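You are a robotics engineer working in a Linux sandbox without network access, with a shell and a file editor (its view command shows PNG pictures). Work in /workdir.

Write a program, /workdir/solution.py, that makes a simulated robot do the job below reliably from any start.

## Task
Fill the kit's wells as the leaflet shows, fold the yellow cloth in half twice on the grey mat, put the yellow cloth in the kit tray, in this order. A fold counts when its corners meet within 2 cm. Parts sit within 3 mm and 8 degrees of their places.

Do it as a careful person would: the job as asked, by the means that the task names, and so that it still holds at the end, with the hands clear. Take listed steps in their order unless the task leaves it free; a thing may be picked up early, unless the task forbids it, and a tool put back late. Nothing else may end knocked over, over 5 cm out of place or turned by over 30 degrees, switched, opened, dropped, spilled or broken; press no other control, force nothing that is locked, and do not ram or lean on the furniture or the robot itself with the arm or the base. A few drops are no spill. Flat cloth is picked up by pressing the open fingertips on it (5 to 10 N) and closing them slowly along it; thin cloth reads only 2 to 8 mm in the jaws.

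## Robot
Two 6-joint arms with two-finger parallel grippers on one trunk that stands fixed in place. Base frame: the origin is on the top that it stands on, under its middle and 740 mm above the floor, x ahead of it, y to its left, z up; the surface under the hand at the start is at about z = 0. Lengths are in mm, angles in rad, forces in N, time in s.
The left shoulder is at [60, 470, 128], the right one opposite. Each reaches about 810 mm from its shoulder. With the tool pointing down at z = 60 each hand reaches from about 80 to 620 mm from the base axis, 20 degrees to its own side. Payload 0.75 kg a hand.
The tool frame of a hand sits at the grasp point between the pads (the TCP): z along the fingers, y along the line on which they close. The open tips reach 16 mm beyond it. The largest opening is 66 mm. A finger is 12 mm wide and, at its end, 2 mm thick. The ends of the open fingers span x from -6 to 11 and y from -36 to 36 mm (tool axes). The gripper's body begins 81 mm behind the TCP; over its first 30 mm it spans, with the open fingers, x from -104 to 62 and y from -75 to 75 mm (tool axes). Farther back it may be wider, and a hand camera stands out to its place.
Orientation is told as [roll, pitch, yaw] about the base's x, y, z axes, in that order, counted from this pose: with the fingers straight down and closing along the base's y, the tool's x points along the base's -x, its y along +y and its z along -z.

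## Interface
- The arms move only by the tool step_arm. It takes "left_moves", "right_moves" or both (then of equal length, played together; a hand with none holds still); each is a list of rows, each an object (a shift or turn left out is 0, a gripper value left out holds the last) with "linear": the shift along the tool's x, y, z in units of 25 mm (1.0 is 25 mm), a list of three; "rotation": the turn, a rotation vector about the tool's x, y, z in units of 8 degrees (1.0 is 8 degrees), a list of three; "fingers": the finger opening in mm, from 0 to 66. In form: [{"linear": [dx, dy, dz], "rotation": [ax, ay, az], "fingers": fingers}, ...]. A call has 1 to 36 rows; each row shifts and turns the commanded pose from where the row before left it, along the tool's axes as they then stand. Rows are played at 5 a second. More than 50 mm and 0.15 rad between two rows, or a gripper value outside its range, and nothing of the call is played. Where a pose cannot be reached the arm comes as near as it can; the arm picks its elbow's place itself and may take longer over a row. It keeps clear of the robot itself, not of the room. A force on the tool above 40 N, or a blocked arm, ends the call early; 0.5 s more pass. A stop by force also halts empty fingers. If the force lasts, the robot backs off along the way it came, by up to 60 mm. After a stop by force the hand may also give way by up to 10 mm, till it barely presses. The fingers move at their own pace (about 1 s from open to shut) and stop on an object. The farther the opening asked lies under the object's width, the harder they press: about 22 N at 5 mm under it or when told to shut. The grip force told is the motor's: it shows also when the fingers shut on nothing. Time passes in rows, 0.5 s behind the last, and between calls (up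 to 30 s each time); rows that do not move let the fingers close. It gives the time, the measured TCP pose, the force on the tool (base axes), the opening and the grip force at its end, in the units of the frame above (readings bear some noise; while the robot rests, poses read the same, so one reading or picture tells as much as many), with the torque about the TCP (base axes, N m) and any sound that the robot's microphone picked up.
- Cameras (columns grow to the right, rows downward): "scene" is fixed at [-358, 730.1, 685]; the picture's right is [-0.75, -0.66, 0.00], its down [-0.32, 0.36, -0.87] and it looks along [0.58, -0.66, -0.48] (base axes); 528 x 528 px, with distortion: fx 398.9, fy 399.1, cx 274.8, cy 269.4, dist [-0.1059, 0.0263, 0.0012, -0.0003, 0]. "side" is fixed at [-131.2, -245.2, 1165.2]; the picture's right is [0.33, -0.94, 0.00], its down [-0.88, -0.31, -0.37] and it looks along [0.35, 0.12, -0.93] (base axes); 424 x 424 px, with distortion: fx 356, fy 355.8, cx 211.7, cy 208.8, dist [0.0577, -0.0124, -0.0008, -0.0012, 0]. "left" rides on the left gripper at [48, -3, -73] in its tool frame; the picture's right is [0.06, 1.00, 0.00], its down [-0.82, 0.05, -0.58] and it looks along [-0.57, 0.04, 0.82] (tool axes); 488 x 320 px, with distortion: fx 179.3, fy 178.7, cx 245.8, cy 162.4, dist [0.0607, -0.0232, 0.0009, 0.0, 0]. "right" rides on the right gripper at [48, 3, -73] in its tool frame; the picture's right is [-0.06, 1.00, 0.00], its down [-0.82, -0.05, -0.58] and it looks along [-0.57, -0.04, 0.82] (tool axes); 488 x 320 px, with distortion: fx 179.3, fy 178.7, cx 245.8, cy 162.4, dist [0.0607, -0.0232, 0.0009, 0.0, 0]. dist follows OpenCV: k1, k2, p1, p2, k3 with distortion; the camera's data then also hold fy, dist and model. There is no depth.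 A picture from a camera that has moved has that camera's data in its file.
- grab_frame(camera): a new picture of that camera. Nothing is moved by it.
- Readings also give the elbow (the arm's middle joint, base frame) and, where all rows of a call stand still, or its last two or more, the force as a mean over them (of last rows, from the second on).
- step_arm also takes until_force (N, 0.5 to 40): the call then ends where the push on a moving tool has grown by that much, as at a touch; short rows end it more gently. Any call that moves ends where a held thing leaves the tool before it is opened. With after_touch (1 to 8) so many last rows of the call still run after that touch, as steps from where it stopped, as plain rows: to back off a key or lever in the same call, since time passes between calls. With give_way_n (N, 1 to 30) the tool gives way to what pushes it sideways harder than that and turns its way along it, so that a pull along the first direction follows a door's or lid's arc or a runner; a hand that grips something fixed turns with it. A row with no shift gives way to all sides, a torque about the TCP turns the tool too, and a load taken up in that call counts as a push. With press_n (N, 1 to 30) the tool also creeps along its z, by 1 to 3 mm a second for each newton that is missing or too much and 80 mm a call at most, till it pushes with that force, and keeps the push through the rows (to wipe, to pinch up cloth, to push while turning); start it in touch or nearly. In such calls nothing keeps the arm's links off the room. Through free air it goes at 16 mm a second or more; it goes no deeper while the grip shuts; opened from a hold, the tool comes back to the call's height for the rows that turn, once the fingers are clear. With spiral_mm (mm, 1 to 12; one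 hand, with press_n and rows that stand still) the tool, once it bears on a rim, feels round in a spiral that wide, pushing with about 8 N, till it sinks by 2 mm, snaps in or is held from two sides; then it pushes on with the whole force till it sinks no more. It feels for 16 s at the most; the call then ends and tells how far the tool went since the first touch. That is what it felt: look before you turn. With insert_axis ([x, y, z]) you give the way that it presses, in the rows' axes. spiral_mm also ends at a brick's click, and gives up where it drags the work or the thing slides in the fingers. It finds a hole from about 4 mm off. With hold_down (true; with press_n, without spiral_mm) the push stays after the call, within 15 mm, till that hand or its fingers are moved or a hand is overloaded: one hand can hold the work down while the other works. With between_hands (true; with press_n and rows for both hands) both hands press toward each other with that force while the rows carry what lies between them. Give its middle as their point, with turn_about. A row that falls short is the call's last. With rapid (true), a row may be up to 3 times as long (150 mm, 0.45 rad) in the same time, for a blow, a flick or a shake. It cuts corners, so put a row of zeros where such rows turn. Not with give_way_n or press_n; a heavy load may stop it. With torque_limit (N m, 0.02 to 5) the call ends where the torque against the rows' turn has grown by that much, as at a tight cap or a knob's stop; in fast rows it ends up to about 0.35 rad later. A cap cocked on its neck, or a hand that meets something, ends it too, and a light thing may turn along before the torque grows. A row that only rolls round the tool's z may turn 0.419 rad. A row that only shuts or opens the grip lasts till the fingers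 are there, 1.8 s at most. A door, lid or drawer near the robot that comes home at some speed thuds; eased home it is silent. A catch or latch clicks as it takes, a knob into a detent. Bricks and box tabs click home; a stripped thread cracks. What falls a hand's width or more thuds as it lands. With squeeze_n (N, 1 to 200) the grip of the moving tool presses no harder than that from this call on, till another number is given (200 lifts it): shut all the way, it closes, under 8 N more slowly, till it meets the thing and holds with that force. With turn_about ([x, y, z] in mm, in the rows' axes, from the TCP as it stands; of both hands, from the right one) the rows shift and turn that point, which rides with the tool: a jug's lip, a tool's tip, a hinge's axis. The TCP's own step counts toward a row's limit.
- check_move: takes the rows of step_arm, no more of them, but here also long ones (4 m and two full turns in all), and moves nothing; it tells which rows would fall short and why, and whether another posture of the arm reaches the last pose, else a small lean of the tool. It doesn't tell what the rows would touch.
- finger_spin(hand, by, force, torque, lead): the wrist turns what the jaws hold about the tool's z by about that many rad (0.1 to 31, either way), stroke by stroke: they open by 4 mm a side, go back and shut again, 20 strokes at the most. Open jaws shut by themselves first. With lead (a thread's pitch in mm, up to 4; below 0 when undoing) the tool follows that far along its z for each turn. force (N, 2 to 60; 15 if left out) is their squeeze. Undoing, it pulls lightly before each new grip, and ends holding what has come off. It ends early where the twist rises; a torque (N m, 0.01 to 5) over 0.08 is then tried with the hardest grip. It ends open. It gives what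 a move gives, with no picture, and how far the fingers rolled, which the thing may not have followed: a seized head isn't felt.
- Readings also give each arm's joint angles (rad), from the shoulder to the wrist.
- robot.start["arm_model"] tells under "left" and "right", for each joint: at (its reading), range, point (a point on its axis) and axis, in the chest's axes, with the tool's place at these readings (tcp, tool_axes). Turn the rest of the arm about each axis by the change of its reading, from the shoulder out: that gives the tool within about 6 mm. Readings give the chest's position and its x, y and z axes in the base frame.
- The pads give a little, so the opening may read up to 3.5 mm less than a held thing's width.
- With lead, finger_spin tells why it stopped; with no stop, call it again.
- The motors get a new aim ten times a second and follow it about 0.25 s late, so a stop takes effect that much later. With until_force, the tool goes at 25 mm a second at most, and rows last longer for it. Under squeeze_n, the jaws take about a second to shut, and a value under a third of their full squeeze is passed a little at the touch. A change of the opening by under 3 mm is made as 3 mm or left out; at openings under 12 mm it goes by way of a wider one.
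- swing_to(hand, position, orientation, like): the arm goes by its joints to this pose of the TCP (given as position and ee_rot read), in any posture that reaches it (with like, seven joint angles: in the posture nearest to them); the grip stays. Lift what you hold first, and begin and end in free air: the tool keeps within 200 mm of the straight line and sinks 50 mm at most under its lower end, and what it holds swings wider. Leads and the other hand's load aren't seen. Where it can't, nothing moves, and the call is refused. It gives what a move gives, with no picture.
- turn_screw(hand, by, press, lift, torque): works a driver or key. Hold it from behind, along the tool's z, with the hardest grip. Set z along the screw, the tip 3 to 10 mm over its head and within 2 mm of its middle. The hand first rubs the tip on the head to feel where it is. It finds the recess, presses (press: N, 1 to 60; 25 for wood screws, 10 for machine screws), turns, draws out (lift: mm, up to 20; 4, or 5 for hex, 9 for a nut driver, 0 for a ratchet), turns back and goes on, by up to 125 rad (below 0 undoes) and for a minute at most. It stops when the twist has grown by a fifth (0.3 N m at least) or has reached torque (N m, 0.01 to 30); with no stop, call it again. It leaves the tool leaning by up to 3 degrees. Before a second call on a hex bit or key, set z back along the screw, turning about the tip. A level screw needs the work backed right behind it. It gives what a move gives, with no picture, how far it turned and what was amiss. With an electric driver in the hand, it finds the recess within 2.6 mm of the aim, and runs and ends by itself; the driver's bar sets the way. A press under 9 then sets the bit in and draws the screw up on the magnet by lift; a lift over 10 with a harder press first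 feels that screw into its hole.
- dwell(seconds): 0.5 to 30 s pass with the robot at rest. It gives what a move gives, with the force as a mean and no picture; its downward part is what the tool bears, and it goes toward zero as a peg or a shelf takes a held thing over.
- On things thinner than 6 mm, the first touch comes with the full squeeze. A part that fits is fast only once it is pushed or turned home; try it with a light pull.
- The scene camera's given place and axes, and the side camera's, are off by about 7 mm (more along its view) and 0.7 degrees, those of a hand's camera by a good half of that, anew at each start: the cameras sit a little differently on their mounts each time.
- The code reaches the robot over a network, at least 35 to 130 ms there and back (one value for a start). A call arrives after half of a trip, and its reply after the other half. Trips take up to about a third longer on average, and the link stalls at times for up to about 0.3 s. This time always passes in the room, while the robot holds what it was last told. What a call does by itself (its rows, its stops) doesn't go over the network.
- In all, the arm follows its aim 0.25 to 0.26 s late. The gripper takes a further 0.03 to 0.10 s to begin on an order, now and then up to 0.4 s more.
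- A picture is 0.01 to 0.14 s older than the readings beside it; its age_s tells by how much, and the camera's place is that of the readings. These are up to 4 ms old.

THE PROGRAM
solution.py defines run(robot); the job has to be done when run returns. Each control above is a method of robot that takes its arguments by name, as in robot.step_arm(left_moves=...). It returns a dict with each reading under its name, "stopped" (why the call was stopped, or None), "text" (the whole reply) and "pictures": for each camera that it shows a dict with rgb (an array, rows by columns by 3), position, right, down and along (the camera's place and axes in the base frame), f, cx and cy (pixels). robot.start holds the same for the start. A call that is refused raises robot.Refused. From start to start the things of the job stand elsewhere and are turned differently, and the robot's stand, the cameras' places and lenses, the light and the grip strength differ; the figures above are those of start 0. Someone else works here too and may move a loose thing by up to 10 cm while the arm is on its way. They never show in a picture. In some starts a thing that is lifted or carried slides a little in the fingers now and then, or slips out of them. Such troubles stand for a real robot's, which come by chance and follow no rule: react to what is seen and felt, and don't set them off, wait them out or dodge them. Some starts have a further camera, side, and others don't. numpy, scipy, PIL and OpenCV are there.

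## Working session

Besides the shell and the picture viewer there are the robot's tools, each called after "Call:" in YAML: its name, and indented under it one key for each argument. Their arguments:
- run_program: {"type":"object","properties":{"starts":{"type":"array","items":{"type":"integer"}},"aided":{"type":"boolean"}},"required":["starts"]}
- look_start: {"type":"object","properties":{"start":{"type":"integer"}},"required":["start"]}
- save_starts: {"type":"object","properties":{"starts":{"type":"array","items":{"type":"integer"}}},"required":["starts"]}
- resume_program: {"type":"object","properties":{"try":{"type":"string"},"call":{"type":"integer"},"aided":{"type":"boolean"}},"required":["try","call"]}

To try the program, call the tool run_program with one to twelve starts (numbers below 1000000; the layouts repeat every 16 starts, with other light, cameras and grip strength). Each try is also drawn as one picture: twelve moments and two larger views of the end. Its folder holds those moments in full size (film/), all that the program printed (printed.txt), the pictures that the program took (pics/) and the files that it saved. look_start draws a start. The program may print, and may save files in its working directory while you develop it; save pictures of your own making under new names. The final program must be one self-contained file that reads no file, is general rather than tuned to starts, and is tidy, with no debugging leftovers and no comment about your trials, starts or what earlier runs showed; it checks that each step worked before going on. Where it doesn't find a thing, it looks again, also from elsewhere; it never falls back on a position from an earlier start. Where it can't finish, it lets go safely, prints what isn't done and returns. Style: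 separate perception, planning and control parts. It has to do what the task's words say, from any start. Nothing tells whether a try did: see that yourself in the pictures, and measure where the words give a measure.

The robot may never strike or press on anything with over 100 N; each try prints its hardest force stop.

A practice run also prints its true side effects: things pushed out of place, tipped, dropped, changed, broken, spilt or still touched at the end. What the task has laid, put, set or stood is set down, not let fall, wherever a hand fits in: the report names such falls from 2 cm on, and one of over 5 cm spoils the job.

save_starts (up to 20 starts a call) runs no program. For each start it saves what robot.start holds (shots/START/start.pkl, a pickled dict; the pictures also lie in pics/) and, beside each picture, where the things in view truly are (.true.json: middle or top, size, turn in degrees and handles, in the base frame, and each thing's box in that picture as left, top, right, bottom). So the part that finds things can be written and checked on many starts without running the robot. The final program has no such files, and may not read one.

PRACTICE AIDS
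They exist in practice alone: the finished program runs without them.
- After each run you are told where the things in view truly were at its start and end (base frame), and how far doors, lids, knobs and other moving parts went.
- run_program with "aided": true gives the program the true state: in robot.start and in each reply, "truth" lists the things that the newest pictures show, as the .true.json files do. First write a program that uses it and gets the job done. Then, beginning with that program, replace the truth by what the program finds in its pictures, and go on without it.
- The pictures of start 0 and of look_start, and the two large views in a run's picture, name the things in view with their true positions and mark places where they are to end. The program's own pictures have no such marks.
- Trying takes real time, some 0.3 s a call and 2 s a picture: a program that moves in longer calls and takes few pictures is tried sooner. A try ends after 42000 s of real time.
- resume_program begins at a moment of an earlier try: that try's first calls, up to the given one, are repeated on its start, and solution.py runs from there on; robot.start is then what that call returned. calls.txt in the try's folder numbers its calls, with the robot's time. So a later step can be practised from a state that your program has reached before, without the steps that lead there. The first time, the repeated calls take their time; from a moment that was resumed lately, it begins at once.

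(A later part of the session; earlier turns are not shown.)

View /tmp/s.png

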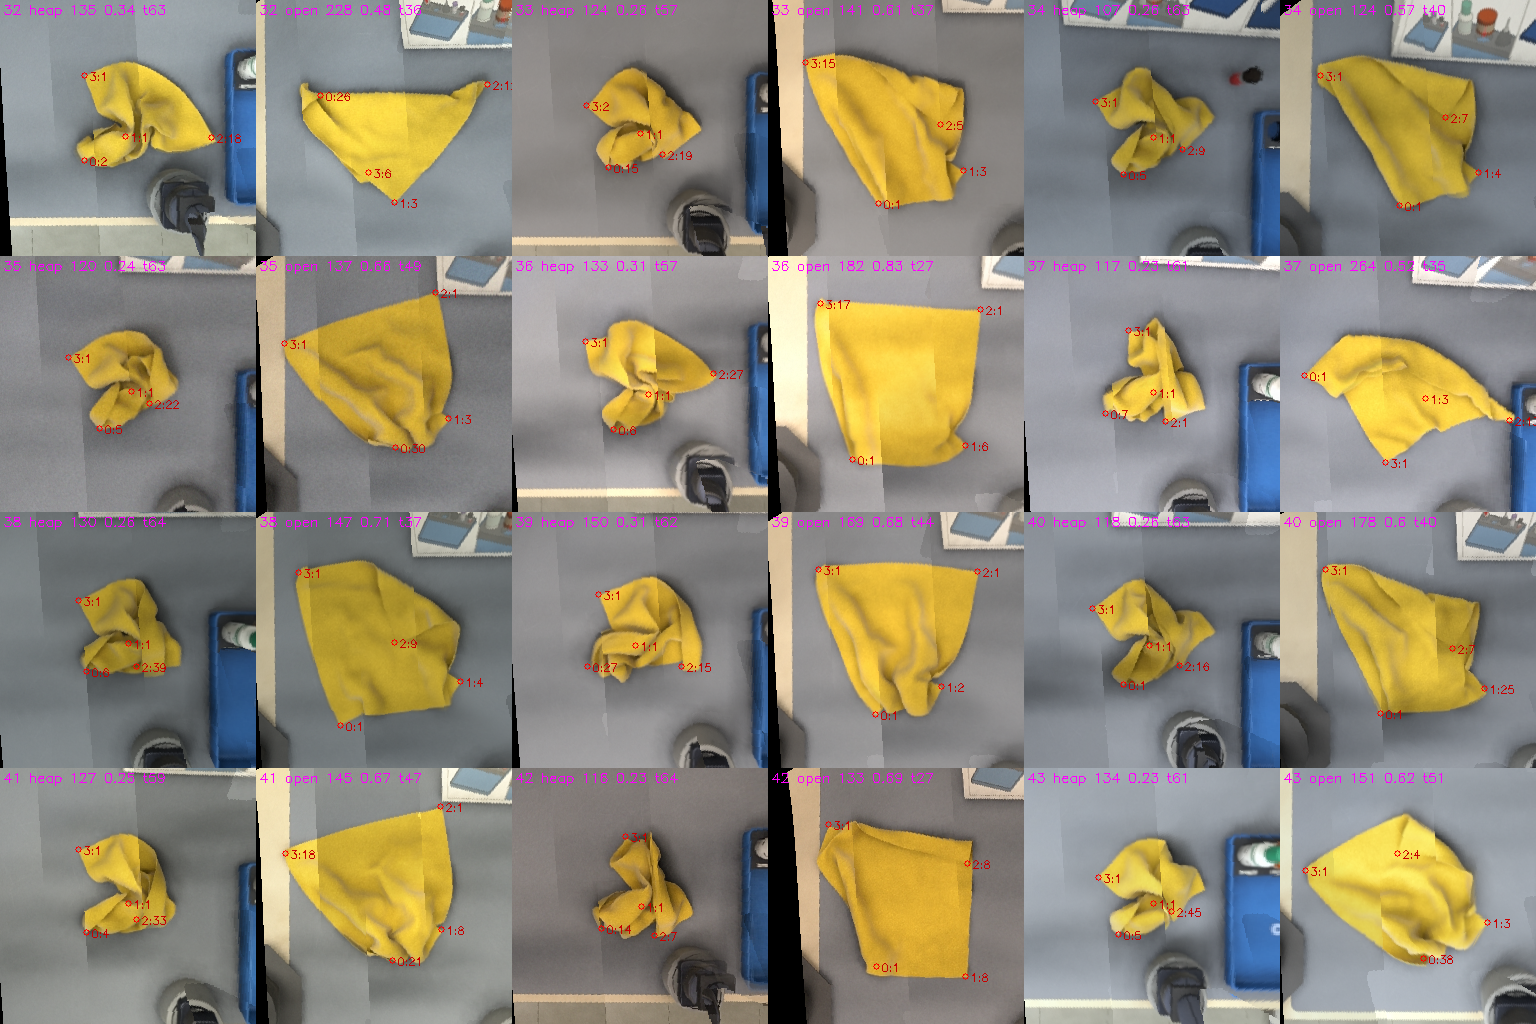

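```bash
cd /workdir; for r in 018_start37 018_start41 019_start43; do echo == $r; grep -n -B2 -E "STOP.*(force|block)" runs/$r/log.txt | cut -c1-210 | head -14; done; for r in 33 40 41; do echo == $r; grep -A22 Traceback runs/018_start$r/log.txt | grep -E "File|Unfin" | sed 's/.*, in //' | tr '\n' ' '; grep -B3 Traceback runs/018_start$r/log.txt | cut -c1-200| head -3; done; cat dev/calls.py
```

```text
== 018_start37
19-[150 209s] stretch 162 True [-1.1 -3.5  2.7] [1.2 5.4 6.9]
20-[152 209s] spread hang -1 [[-162, 52, 65], [-200, -79, 137], [-194, -99, 302], [-122, 97, 282]] [[-151, 69, 346], [-158, -93, 328]] [2.0, 2.3]
21:[153 212s] STOP stopped in row 11 (left hand): the arm was blocked (arm near the other arm); the commanded pose is now the measured one
--
23-[156 216s] SHORT ['row 8 (row 8: joint 6 at its end (1 is at the shoulder); short by 12.0 mm and 0.017 rad)', 'row 8 (row 8: joint 3 at its end (1 is at the shoulder); short by 3.0 mm and 0.017 rad)']
24-[157 217s] SHORT ['row 8 (row 8: joint 6 at its end (1 is at the shoulder); short by 12.0 mm and 0.017 rad)', 'row 8 (row 8: joint 3 at its end (1 is at the shoulder); short by 3.0 mm and 0.017 rad)']
25:[164 236s] STOP stopped in row 13 (right hand): the arm was blocked; the commanded pose is now the measured one
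--
30-[176 260s] aim left [0. 0. 0.] 0.0 0.0 [163.9   0.8   0.9]
31-[181 267s] pinched [ 86.1 203.2   4.6] [3.  4.2 8.4] 2.7
32:[185 278s] STOP stopped in row 10 (right hand): the arm was blocked; the commanded pose is now the measured one
--
58-[267 399s] aim right [-2.3 -1.3  0. ] 0.83 0.89 [87.7  0.1  1. ]
59-[268 399s] aim left [ 0.1 -0.3  0. ] 0.54 0.39 [69.2  0.3  2.3]
== 018_start41
22-[175 260s] aim right [-0.3 -0.6  0. ] 0.79 0.87 [89.7  0.1  1.2]
23-[176 260s] aim left [ 3.3 -5.7  0. ] 0.88 0.79 [98.7  0.2  0.7]
24:[177 261s] STOP stopped in row 4 (left hand): the force on the tool passed its limit at 47 N (the readings are from after the stop); the commanded pose is now the mea
== 019_start43
19-[172 226s] aim left [0. 0. 0.] 0.0 0.0 [161.4   0.4   2.1]
20-[176 232s] pinched [192.8 218.    2.2] [4.6 0.5 6.1] 1.6
21:[189 250s] STOP stopped in row 3 (left hand): the force on the tool passed its limit at 47 N (the readings are from after the stop); the commanded pose is now the mea
22:[190 251s] STOP stopped in row 4 (left hand): the force on the tool passed its limit at 45 N (the readings are from after the stop); the commanded pose is now the mea
== 33
run body trials flatten spread take_edge approach swing free_swing [466 688s] LOOK open 4 [[250, 338, 3], [56, 218, 11], [156, 282, 1], [375, 290, 22]] [110, 118, 135, 220, 228, 327] 0.46 43.0 | seen 43 [327, 60, 304, 61] 91
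[466 688s] options [np.float64(1.67), np.float64(1.62), np.float64(1.15), np.float64(1.13)] 1.62
[466 688s] spread -62 {'right': (array([ 43.4, 222.9,   0. ]), 'c1@14 m0.19'), 'left': (array([250.8, 386. ,   0. ]), 'c0@48 m0.38')}
== 40
run body trials flatten spread take_edge approach swing free_swing [347 504s] LOOK open 4 [[58, 71, 6], [296, 70, 18], [279, 326, 9], [84, 360, 1]] [198, 238, 257, 290, 337, 360] 0.88 27.0 | seen 85 [288, 255, 275, 241] 15
[347 504s] options [np.float64(2.6), np.float64(1.87), np.float64(1.86), np.float64(1.65)] 2.6
[347 504s] spread -89 {'right': (array([59.7, 70.5,  0. ]), 'c0@2 m0.81'), 'left': (array([ 82.7, 358. ,   0. ]), 'c3@2 m0.52')}
== 41
run body trials flatten capped look park swing [211 321s] refused sync
[213 324s] SHORT ['row 1 (row 1: the arm would meet the other arm; short by 12.0 mm and 0.017 rad)']
[216 325s] spread pinch [[73, 148, 28], [26, 124, 6], [-3, -138, 1], [265, -29, 18]] [[20, 104, 3], [18, -100, 7]] [29.9, 30.2]
import sys; sys.path.insert(0,'/workdir/dev')
from an import *
L=load(sys.argv[1]); hand=sys.argv[2]; a,b=map(float,sys.argv[3:5]); arm=L['keep']['arms'][hand]
for i,c in enumerate(L['calls']):
    r=c['reply']
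    if a<=c['time']<=b and hand+'_position' in r and (hand+'_moves' in c['kw'] or c['name']!='step_arm'):
        e=r[hand+'_ee_rot']; p=arm.true_pose(arm.read_joints(tool_pose(r[hand+'_position'],e[2],e[1],e[0])))
        rows=c['kw'].get(hand+'_moves',[]); s=np.sum([x.get('linear',[0,0,0]) for x in rows],0)*25
        print(i,round(c['time'],1),c['name'][:4],len(rows),s,[k for k in c['kw'] if 'moves' not in k][:1],'tip',p(TIP),'f',np.array(r[hand+'_wrist_force']),r[hand+'_finger_gap'],(r.get('stopped') or '')[15:70])
```

```bash
cd /workdir && ls && wc -l src/*.py dev/*.py
```

```text
dev
exps
pics
runs
shots
solution.py
src
start0
   242 src/10_geometry.py
    55 src/20_parts.py
   221 src/30_views.py
   173 src/35_scene.py
   119 src/40_find_parts.py
   112 src/45_find_cloth.py
   225 src/50_paths.py
   287 src/55_cloth_plans.py
   221 src/60_control.py
    36 src/80_job.py
   125 src/82_kit.py
   197 src/84_cloth.py
    45 dev/an.py
    27 dev/ana.py
    13 dev/bench.py
     2 dev/build.py
    13 dev/calall.py
     9 dev/calls.py
    74 dev/cl.py
     8 dev/e2.py
    63 dev/errfit.py
    42 dev/fingerfit.py
    20 dev/fr.py
    32 dev/harness.py
    82 dev/lib.py
    10 dev/moved.py
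    20 dev/orth.py
    16 dev/outl.py
    33 dev/pinches.py
    49 dev/proffit.py
  2017 dev/prog.py
    36 dev/ridge.py
    39 dev/show.py
    12 dev/snaps.py
    32 dev/trayba.py
    76 dev/trayfit.py
    13 dev/zoom.py
  4796 total
```

```bash
cd /workdir && cat src/10_geometry.py src/60_control.py
```

```text
"""Fill the cleaning kit's wells, fold the yellow cloth twice and lay it in the kit tray.

The file has five parts: geometry and the known shapes, perception, planning, control, and the job
that ties them together.  Lengths are in mm, angles in rad unless a name says otherwise.
"""
import copy
import itertools
from dataclasses import dataclass, field

import cv2
import numpy as np
from scipy.ndimage import gaussian_filter1d, map_coordinates, minimum_filter1d
from scipy.spatial import cKDTree
from scipy.spatial.transform import Rotation

# ======================================================================================
# Geometry and known shapes
# ======================================================================================

X, Y, Z = np.eye(3)
DEG = np.pi / 180
POINTING_DOWN = np.diag([-1.0, 1.0, -1.0])


class Unfinished(Exception):
    """A step of the job could not be done."""


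def rotation(vector):
    return cv2.Rodrigues(np.asarray(vector, float))[0]


def rotation_vector(matrix):
    return Rotation.from_matrix(matrix).as_rotvec()


def norm(vectors):
    return np.linalg.norm(vectors, axis=-1)


def unit(vectors):
    vectors = np.asarray(vectors, float)
    return vectors / np.maximum(norm(vectors), 1e-9)[..., None]


def wrap(angle):
    return (angle + np.pi) % (2 * np.pi) - np.pi


def heading(angle):
    """Level unit vectors at these angles from the x axis."""
    return np.stack([np.cos(angle), np.sin(angle), np.zeros_like(angle, float)], -1)


def bearing(vector):
    return np.arctan2(vector[1], vector[0])


def at_height(point, z):
    return np.array([point[0], point[1], z], float)


def grid(*axes):
    return np.array(list(itertools.product(*axes)), float)


class Pose:
    """A rigid placement; calling it maps points from its own frame to the outer one."""

    def __init__(self, p=(0, 0, 0), R=np.eye(3)):
        self.p, self.R = np.array(p, float), np.array(R, float)

    def __call__(self, points):
        return np.asarray(points, float) @ self.R.T + self.p

    def __mul__(self, other):
        return Pose(self(other.p), self.R @ other.R)

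    def inverse(self):
        return Pose(-self.R.T @ self.p, self.R.T)

    def shifted(self, shift):
        return Pose(self.p + shift, self.R)

    def nudged(self, twist):
        """Shifted by twist[:3] and turned about its own origin by twist[3:]."""
        return Pose(self.p + twist[:3], rotation(twist[3:]) @ self.R)

    @property
    def yaw(self):
        return bearing(self.R[:, 0])

    @property
    def facing(self):
        """The yaw of a tool pose: the way that the hand's camera looks."""
        return wrap(bearing(self.R[:, 1]) - np.pi / 2)


def placed(x, y, yaw):
    """The pose of a thing that stands on the table."""
    return Pose([x, y, 0], rotation(yaw * Z))


def tool_pose(position, yaw, pitch=0.0, roll=0.0):
    """A tool pose; with no pitch and roll the fingers point down, and the camera looks along yaw."""
    return Pose(position, Rotation.from_euler("xyz", [roll, pitch, yaw]).as_matrix() @ POINTING_DOWN)


def robust_fit(residuals, start, prior, spread, scale, rounds=5):
    """Gauss-Newton fit that plays down residuals beyond scale; prior and spread hold each unknown."""
    x = np.array(start, float)
    for _ in range(rounds):
        r = residuals(x)
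        jacobian = np.array([residuals(x + step) - r for step in np.diag(spread * 1e-3)]).T * 1e3
        weight = 1 / (scale ** 2 + r ** 2) / 4
        hessian = jacobian.T @ (jacobian * weight[:, None]) + np.eye(len(x))
        x = x - spread * np.linalg.solve(hessian, jacobian.T @ (weight * r) + (x - prior) / spread)
    return x


class Arm:
    """Kinematics of one arm, and the errors by which its true pose differs from the one read.

    The errors are six joint offsets, two bends under the arm's weight, the shift and tilt of its
    foot and the shift and turn of the hand's camera.
    """

    ERROR_SPREAD = np.r_[np.array([1.5, 1, 1, 3, 2, 3, 0.5, 0.5]) * DEG, 3, 3, 2, 0.2 * DEG, 0.2 * DEG,
                         4, 4, 4, np.full(3, 0.4 * DEG)]

    def __init__(self, model, chest):
        joints = [0, 1, 3, 4, 5, 6]
        shoulder, elbow, wrist = np.array(model["point"])[[1, 3, 5]]
        self.shoulder = shoulder + chest
        self.upper, self.fore = norm(elbow - shoulder), norm(wrist - elbow)
        self.hand = norm(model["tcp"] - wrist)
        outward = np.cross(model["axis"][1], Z)
        self.bend = np.arctan2((elbow - shoulder) @ outward, (elbow - shoulder)[2]) - model["at"][1]
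        self.limits = np.array(model["range"])[joints]
        self.errors = np.zeros(len(self.ERROR_SPREAD))
        self.mount = None

    def elbow_and_wrist(self, q):
        outward = heading(q[0])
        upper, fore = q[1] + self.bend, q[1] + q[2]
        elbow = self.shoulder + self.upper * (np.sin(upper) * outward + np.cos(upper) * Z)
        return elbow, elbow + self.fore * (np.sin(fore) * outward + np.cos(fore) * Z)

    def read_pose(self, q):
        """The tool pose that the robot tells at these joint angles."""
        R = (rotation(q[0] * Z) @ rotation((q[1] + q[2]) * Y)
             @ rotation(q[3] * Z) @ rotation(q[4] * Y) @ rotation(q[5] * Z))
        return Pose(self.elbow_and_wrist(q)[1] + self.hand * R[:, 2], R)

    def read_joints(self, pose):
        """Inverse of read_pose, elbow up and wrist bent down; the arm is stretched if too short."""
        wrist = pose.p - self.hand * pose.R[:, 2] - self.shoulder
        reach = norm(wrist)
        cosines = np.array([self.upper ** 2 + reach ** 2 - self.fore ** 2, self.fore ** 2 + reach ** 2 - self.upper ** 2])
        raised, lowered = np.arccos(np.clip(cosines / (2 * reach * np.array([self.upper, self.fore])), -1, 1))
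        waist, slope = bearing(wrist), np.arccos(wrist[2] / reach)
        shoulder, fore = slope - raised - self.bend, slope + lowered
        W = (rotation(waist * Z) @ rotation(fore * Y)).T @ pose.R
        return np.array([waist, shoulder, fore - shoulder, np.arctan2(W[1, 2], W[0, 2]),
                         np.arccos(np.clip(W[2, 2], -1, 1)), np.arctan2(W[2, 1], -W[2, 0])])

    def levers(self, q):
        """How far the arm's weight hangs out from the shoulder and from the elbow, about 0 to 1."""
        fore = np.sin(q[1] + q[2])
        return np.array([0.6 * np.sin(q[1] + self.bend) + 0.4 * fore, fore])

    def joint_errors(self, q, errors):
        return errors[:6] + np.r_[0, errors[6:8] * (self.levers(q) - [0.5, 0.9]), 0, 0, 0]

    def foot_error(self, errors):
        tilt = rotation([errors[11], errors[12], 0])
        return Pose(errors[8:11] + self.shoulder - tilt @ self.shoulder, tilt)

    def true_pose(self, q, errors=None):
        errors = self.errors if errors is None else errors
        return self.foot_error(errors) * self.read_pose(q + self.joint_errors(q, errors))

    def true_mount(self, errors=None):
        """The hand camera's pose in the tool frame."""
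        return self.mount.nudged((self.errors if errors is None else errors)[13:])

    def joints(self, pose):
        """The joint readings at which the tool truly has this pose."""
        q = self.read_joints(self.foot_error(self.errors).inverse() * pose)
        return q - self.joint_errors(q, self.errors)

    def margin(self, q):
        """The least angle left to a joint's end, a stretched elbow or a straight wrist."""
        return min((q - self.limits[:, 0]).min(), (self.limits[:, 1] - q).min(),
                   q[2] - self.bend - 0.2, q[4] - 0.2, 2.0 - abs(q[3]))

    def within_reach(self, q):
        return np.clip(q, np.maximum(self.limits[:, 0] + 0.02, [-9, -9, self.bend + 0.1, -9, -9, -9]), self.limits[:, 1] - 0.02)

    def surface(self, q, body):
        """Points on the forearm, and those of body, given in the tool frame, at these joint angles."""
        elbow, wrist = self.elbow_and_wrist(q)
        side = np.cross(Z, heading(q[0]))
        under = unit(np.cross(wrist - elbow, side))
        forearm = np.linspace(elbow, wrist, 14)[:, None] + 35 * np.array([side, -side, under, -under])
        return np.r_[self.true_pose(q)(body), forearm.reshape(-1, 3)]


# A finger's cross-sections in the tool frame: z, least x, greatest x, thickness beyond the opening.
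FINGER_SECTIONS = [(16, -1, 9, 2), (-10, -10, 17, 12), (-40, -20, 34, 24), (-70, -20, 30, 24)]
# A finger as the hand's camera sees it: two convex pieces, with y counted from the opening.
FINGER_PIECES = np.array([[(9.3, 0, 16.3), (-1, 0, 16.3), (9.3, 2, 16.3), (15, 11, -10), (17.5, 17, -27), (-25, 5, -60), (0, 30, -55)],
                          [(17, 14, -20), (17.5, 17, -27), (20, 30, -36), (17, 60, -40), (-20, 110, -58), (-25, 5, -60), (0, 5, -20)]])
TIP = np.array([4.0, 0.0, 16.0])
PAD = np.array([4.0, 0.0, 10.0])
FULL_GAP = 66.0

TRAY_RIM = np.array([133.4, 127.8, 30.4])
TRAY_FOOT = np.array([130.2, 126.1, 5.0])
TRAY_INSIDE = np.array([129.2, 123.5])
TRAY_FLOOR = 4.0
FOAM_FRONT, FOAM_TOP = 65.7, 28.5
WELLS_X = 100.5
MAT_HALF = np.array([310.0, 460.0, 0.0])
LEAFLET_HALF = np.array([96.5, 210.0, 0.0])
LEAFLET_HEIGHT = 265.0
CLOTH_SIDE = 300.0


def hand_points(gap):
    """Points on those faces of a hand that can meet something, in the tool frame."""
    sections = np.array(FINGER_SECTIONS[::-1], float)
    fingers = []
    for z in (16, 7, -2, -11, -21, -32, -44, -57):
        low, high, thick = (np.interp(z, sections[:, 0], column) for column in sections.T[1:])
        sides = gap / 2 + np.linspace(0, thick, 2 + int(thick / 13))
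        fingers.append(grid(np.linspace(low, high, 2 + int((high - low) / 13)), np.r_[sides, -sides], [z]))
    wrist = [48 * heading(np.arange(12) * np.pi / 6) + z * Z for z in (-125, -160, -195, -230)]
    return np.concatenate(fingers + wrist + [grid(np.linspace(-22, 28, 5), np.linspace(-78, 78, 13), [-72]),
                                             grid([40, 52, 64], [-18, -6, 6, 18], [-68]),
                                             grid(np.linspace(-112, -36, 7), np.linspace(-33, 33, 6), [-85]),
                                             grid([-112, 66], [-30, 0, 30], [-115, -145])])


# ======================================================================================
# Control: moving the hands
# ======================================================================================

ROW_SHIFT, ROW_TURN, MOST_ROWS = 25.0, 8 * DEG, 36
OTHER = {"left": "right", "right": "left"}


class Hand:
    """One arm as it is driven: where it is, and what it has been told.

    The joints stop short of their aim by their friction and hang below it by the arm's weight, so
    the pose that is commanded leads the wanted one by both.
    """

    PLAY = np.array([4.5, 8, 8, 0.5, 1, 5]) * 1e-3

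    def __init__(self, name, start):
        self.name = name
        self.arm = Arm(start["arm_model"][name], np.array(start["chest position"]))
        self.take(start)
        self.arm.mount = self.read.inverse() * View(start["pictures"][name]).read_pose
        self.command = self.read
        self.lead, self.bias = np.zeros(6), np.zeros(6)
        self.aim = self.joints

    def take(self, reply):
        roll, pitch, yaw = reply[self.name + "_ee_rot"]
        self.read = tool_pose(reply[self.name + "_position"], yaw, pitch, roll)
        self.joints = self.arm.read_joints(self.read)
        self.gap = reply[self.name + "_finger_gap"]
        self.force = np.array(reply[self.name + "_wrist_force"])

    @property
    def pose(self):
        """Where the tool truly is."""
        return self.arm.true_pose(self.joints)

    @property
    def goal(self):
        """Where the tool was last meant to be."""
        return self.arm.true_pose(self.aim)

    def sag(self, q):
        return np.array([0, 0.002 + 0.018 * self.arm.levers(q)[0], 0.010, 0, 0, 0])

    def row_to(self, q):
        """The row that brings the joints from their last aim to q, or as far toward it as a row can."""
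        self.lead = np.clip(self.lead + 5 * (q - self.aim), -self.PLAY, self.PLAY)
        self.aim = q
        step = self.command.inverse() * self.arm.read_pose(self.arm.within_reach(q + self.lead + self.bias - self.sag(q)))
        shift, turn = step.p, rotation_vector(step.R)
        share = 1 / max(norm(shift) / 49.5, norm(turn) / 0.148, 1)
        self.command = self.command * Pose(share * shift, rotation(share * turn))
        return {"linear": (share * shift / ROW_SHIFT).tolist(), "rotation": (share * turn / ROW_TURN).tolist()}

    def restart(self, command):
        """Goes on from where the joints are, the robot's commanded pose being this one."""
        self.command, self.aim = command, self.joints
        self.lead, self.bias = np.zeros(6), np.zeros(6)

    def accept(self):
        """Takes the place where the joints have come to rest as their aim, without moving them."""
        self.bias = self.arm.read_joints(self.command) - self.joints - self.lead + self.sag(self.joints)
        self.aim = self.joints


class Driver:
    """Plays paths of true tool poses on the robot and takes pictures."""

    def __init__(self, robot):
        self.robot = robot
        self.hands = {name: Hand(name, robot.start) for name in ("left", "right")}
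        self.arms = {name: hand.arm for name, hand in self.hands.items()}
        self.fixed_cameras = [name for name in robot.start["pictures"] if name not in self.hands]

    def take(self, reply):
        for hand in self.hands.values():
            hand.take(reply)
        return reply

    def look(self, camera):
        view = View(self.robot.grab_frame(camera=camera)["pictures"][camera])
        if camera in self.hands:
            hand = self.hands[camera]
            view.hand, view.gap = camera, hand.gap
            view.joints = hand.arm.read_joints(view.read_pose * hand.arm.mount.inverse())
            view.pose = hand.arm.true_pose(view.joints) * hand.arm.true_mount()
            view.hide_fingers(hand.arm.true_mount())
            other = self.hands[OTHER[camera]]
            view.hide_small(other.arm.surface(other.joints, hand_points(other.gap)), 16)
        return view

    def synchronise(self, name):
        """Makes the commanded pose known again, by a swing to where the hand is."""
        hand = self.hands[name]
        hand.restart(hand.arm.read_pose(hand.arm.within_reach(hand.joints - hand.sag(hand.joints))))
        angles = Rotation.from_matrix(hand.command.R @ POINTING_DOWN).as_euler("xyz")
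        try:
            self.take(self.robot.swing_to(hand=name, position=hand.command.p.tolist(), orientation=angles.tolist()))
        except self.robot.Refused:
            LOG("refused sync")

    def play(self, paths, gaps=None, **options):
        """Plays lists of joint angles, one for each row, and gives why that was stopped, if it was.

        gaps gives a hand's opening, or a list of openings for the rows.
        """
        count = max(len(path) for path in paths.values())
        for first in range(0, count, MOST_ROWS):
            moves, commanded = {}, {}
            for name, path in paths.items():
                hand, rows = self.hands[name], []
                commanded[name] = [hand.command]
                for index in range(first, min(first + MOST_ROWS, count)):
                    rows.append(hand.row_to(path[min(index, len(path) - 1)]))
                    commanded[name].append(hand.command)
                    if gaps and name in gaps:
                        openings = np.atleast_1d(gaps[name])
                        rows[-1]["fingers"] = float(np.clip(openings[min(index, len(openings) - 1)], 0, FULL_GAP))
                moves[name + "_moves"] = rows
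            reply = self.take(self.robot.step_arm(**moves, **options))
            stopped = reply["stopped"]
            if stopped or "press_n" in options:
                for name in paths:
                    hand = self.hands[name]
                    on_line = stopped and "on the row's line" in stopped
                    hand.restart(nearest_on_path(commanded[name], hand.read.p) if on_line else hand.read)
                return stopped
            short = [name for name in paths if any(key.startswith(name + " hand out of reach") for key in reply)]
            for name in short:
                LOG("SHORT", [v for k, v in reply.items() if "out of reach" in k])
                self.synchronise(name)
            if short:
                return "out of reach"
        return None

    def move(self, routes, speed=200.0, gaps=None, rest=0, **options):
        """Moves hands together along straight lines through poses, and waits rest rows."""
        routes = {name: [self.hands[name].goal] + (route if isinstance(route, list) else [route]) for name, route in routes.items()}
        paths = joint_paths(self.arms, routes, speed)
        return self.play({name: path + path[-1:] * rest for name, path in paths.items()}, gaps, **options)

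    def swing(self, scene, name, pose, gap):
        """Takes a hand that stands free to a pose, keeping clear of all things and of the other arm."""
        hand, other = self.hands[name], self.hands[OTHER[name]]
        body = hand_points(max(gap, hand.gap))
        rows = free_swing(hand.arm, scene, hand.aim, hand.arm.joints(pose), body, other.arm.surface(other.joints, hand_points(other.gap)))
        return self.play({name: rows}, {name: gap})

    def settle(self, goals, point=TIP, tolerance=0.6, tries=3):
        """Corrects hands that stand free near their goals till a point of the tool is within tolerance sideways."""
        for _ in range(tries):
            for name in goals:
                self.hands[name].accept()
            off = {name: goal for name, goal in goals.items()
                   if norm((self.hands[name].pose(point) - goal(point)) * [1, 1, 0.3]) > tolerance}
            if not off:
                return
            self.move(off, speed=20)

    def grip(self, gaps, **options):
        """Opens or shuts fingers where the hands stand."""
        self.take(self.robot.step_arm(**{name + "_moves": [{"fingers": float(gap)}] for name, gap in gaps.items()}, **options))

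    def slide_fingers(self, sides, gap, **options):
        """Opens or shuts hands slowly, moving each so that its finger on one side (1 or -1, along y) stays put, or rises to keep the other up."""
        hands = {name: self.hands[name] for name in sides}
        starts = {name: (hand.goal, hand.gap) for name, hand in hands.items()}

        def pose_at(name, opening):
            start, first = starts[name]
            shift = sides[name] * (first - opening) / 2 * start.R[:, 1]
            return start.shifted(shift + max(-2 * shift[2], 0) * (opening > first) * Z)

        for _ in range(4):
            count = 2 + int(max(abs(gap - hand.gap) for hand in hands.values()) / 4.5)
            openings = {name: np.r_[np.linspace(hand.gap, gap, count)[1:], gap] for name, hand in hands.items()}
            paths = {name: [hand.arm.joints(pose_at(name, opening)) for opening in openings[name]] for name, hand in hands.items()}
            if not self.play(paths, openings, **options):
                return

    def pinch(self, name, side):
        """Presses the open fingertips, just above the table, onto cloth, and shuts them along it."""
        hand = self.hands[name]
        push = {"press_n": 6, "insert_axis": (-Z @ hand.pose.R).tolist()}
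        self.play({name: [hand.aim] * 3}, **push)
        hand.accept()
        self.slide_fingers({name: side}, 0, **push)
        LOG("pinched", hand.pose(TIP), hand.force, hand.gap)


class Worker:
    """Moves one hand about among the things on the table."""

    def __init__(self, driver, scene, name):
        self.driver, self.scene, self.name = driver, scene, name
        self.hand = driver.hands[name]
        self.load = np.zeros((0, 3))

    def move(self, route, gap=None, **options):
        return self.driver.move({self.name: route}, gaps=None if gap is None else {self.name: gap}, **options)

    def travel(self, goal, gap=None, without=()):
        """Brings the hand over all things to the goal, or as near above it as there is room."""
        body = np.r_[hand_points(gap or self.hand.gap), hand_points(self.hand.gap), self.load]
        route = route_over(self.hand.arm, self.scene, self.hand.goal, goal, body, 14, without)
        if route[0].p[2] > self.hand.goal.p[2] + 3:
            self.move(route[0], speed=120)
        return self.move(route[1:], gap)

    def look_round(self, spots, gap=None, without=()):
        """Views of these spots of the table, each from two sides and from above all parts."""
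        views = []
        for spot in spots:
            for pose in lookouts(self.hand.arm, spot):
                self.travel(pose, gap, without)
                views.append(self.driver.look(self.name))
        return views
```

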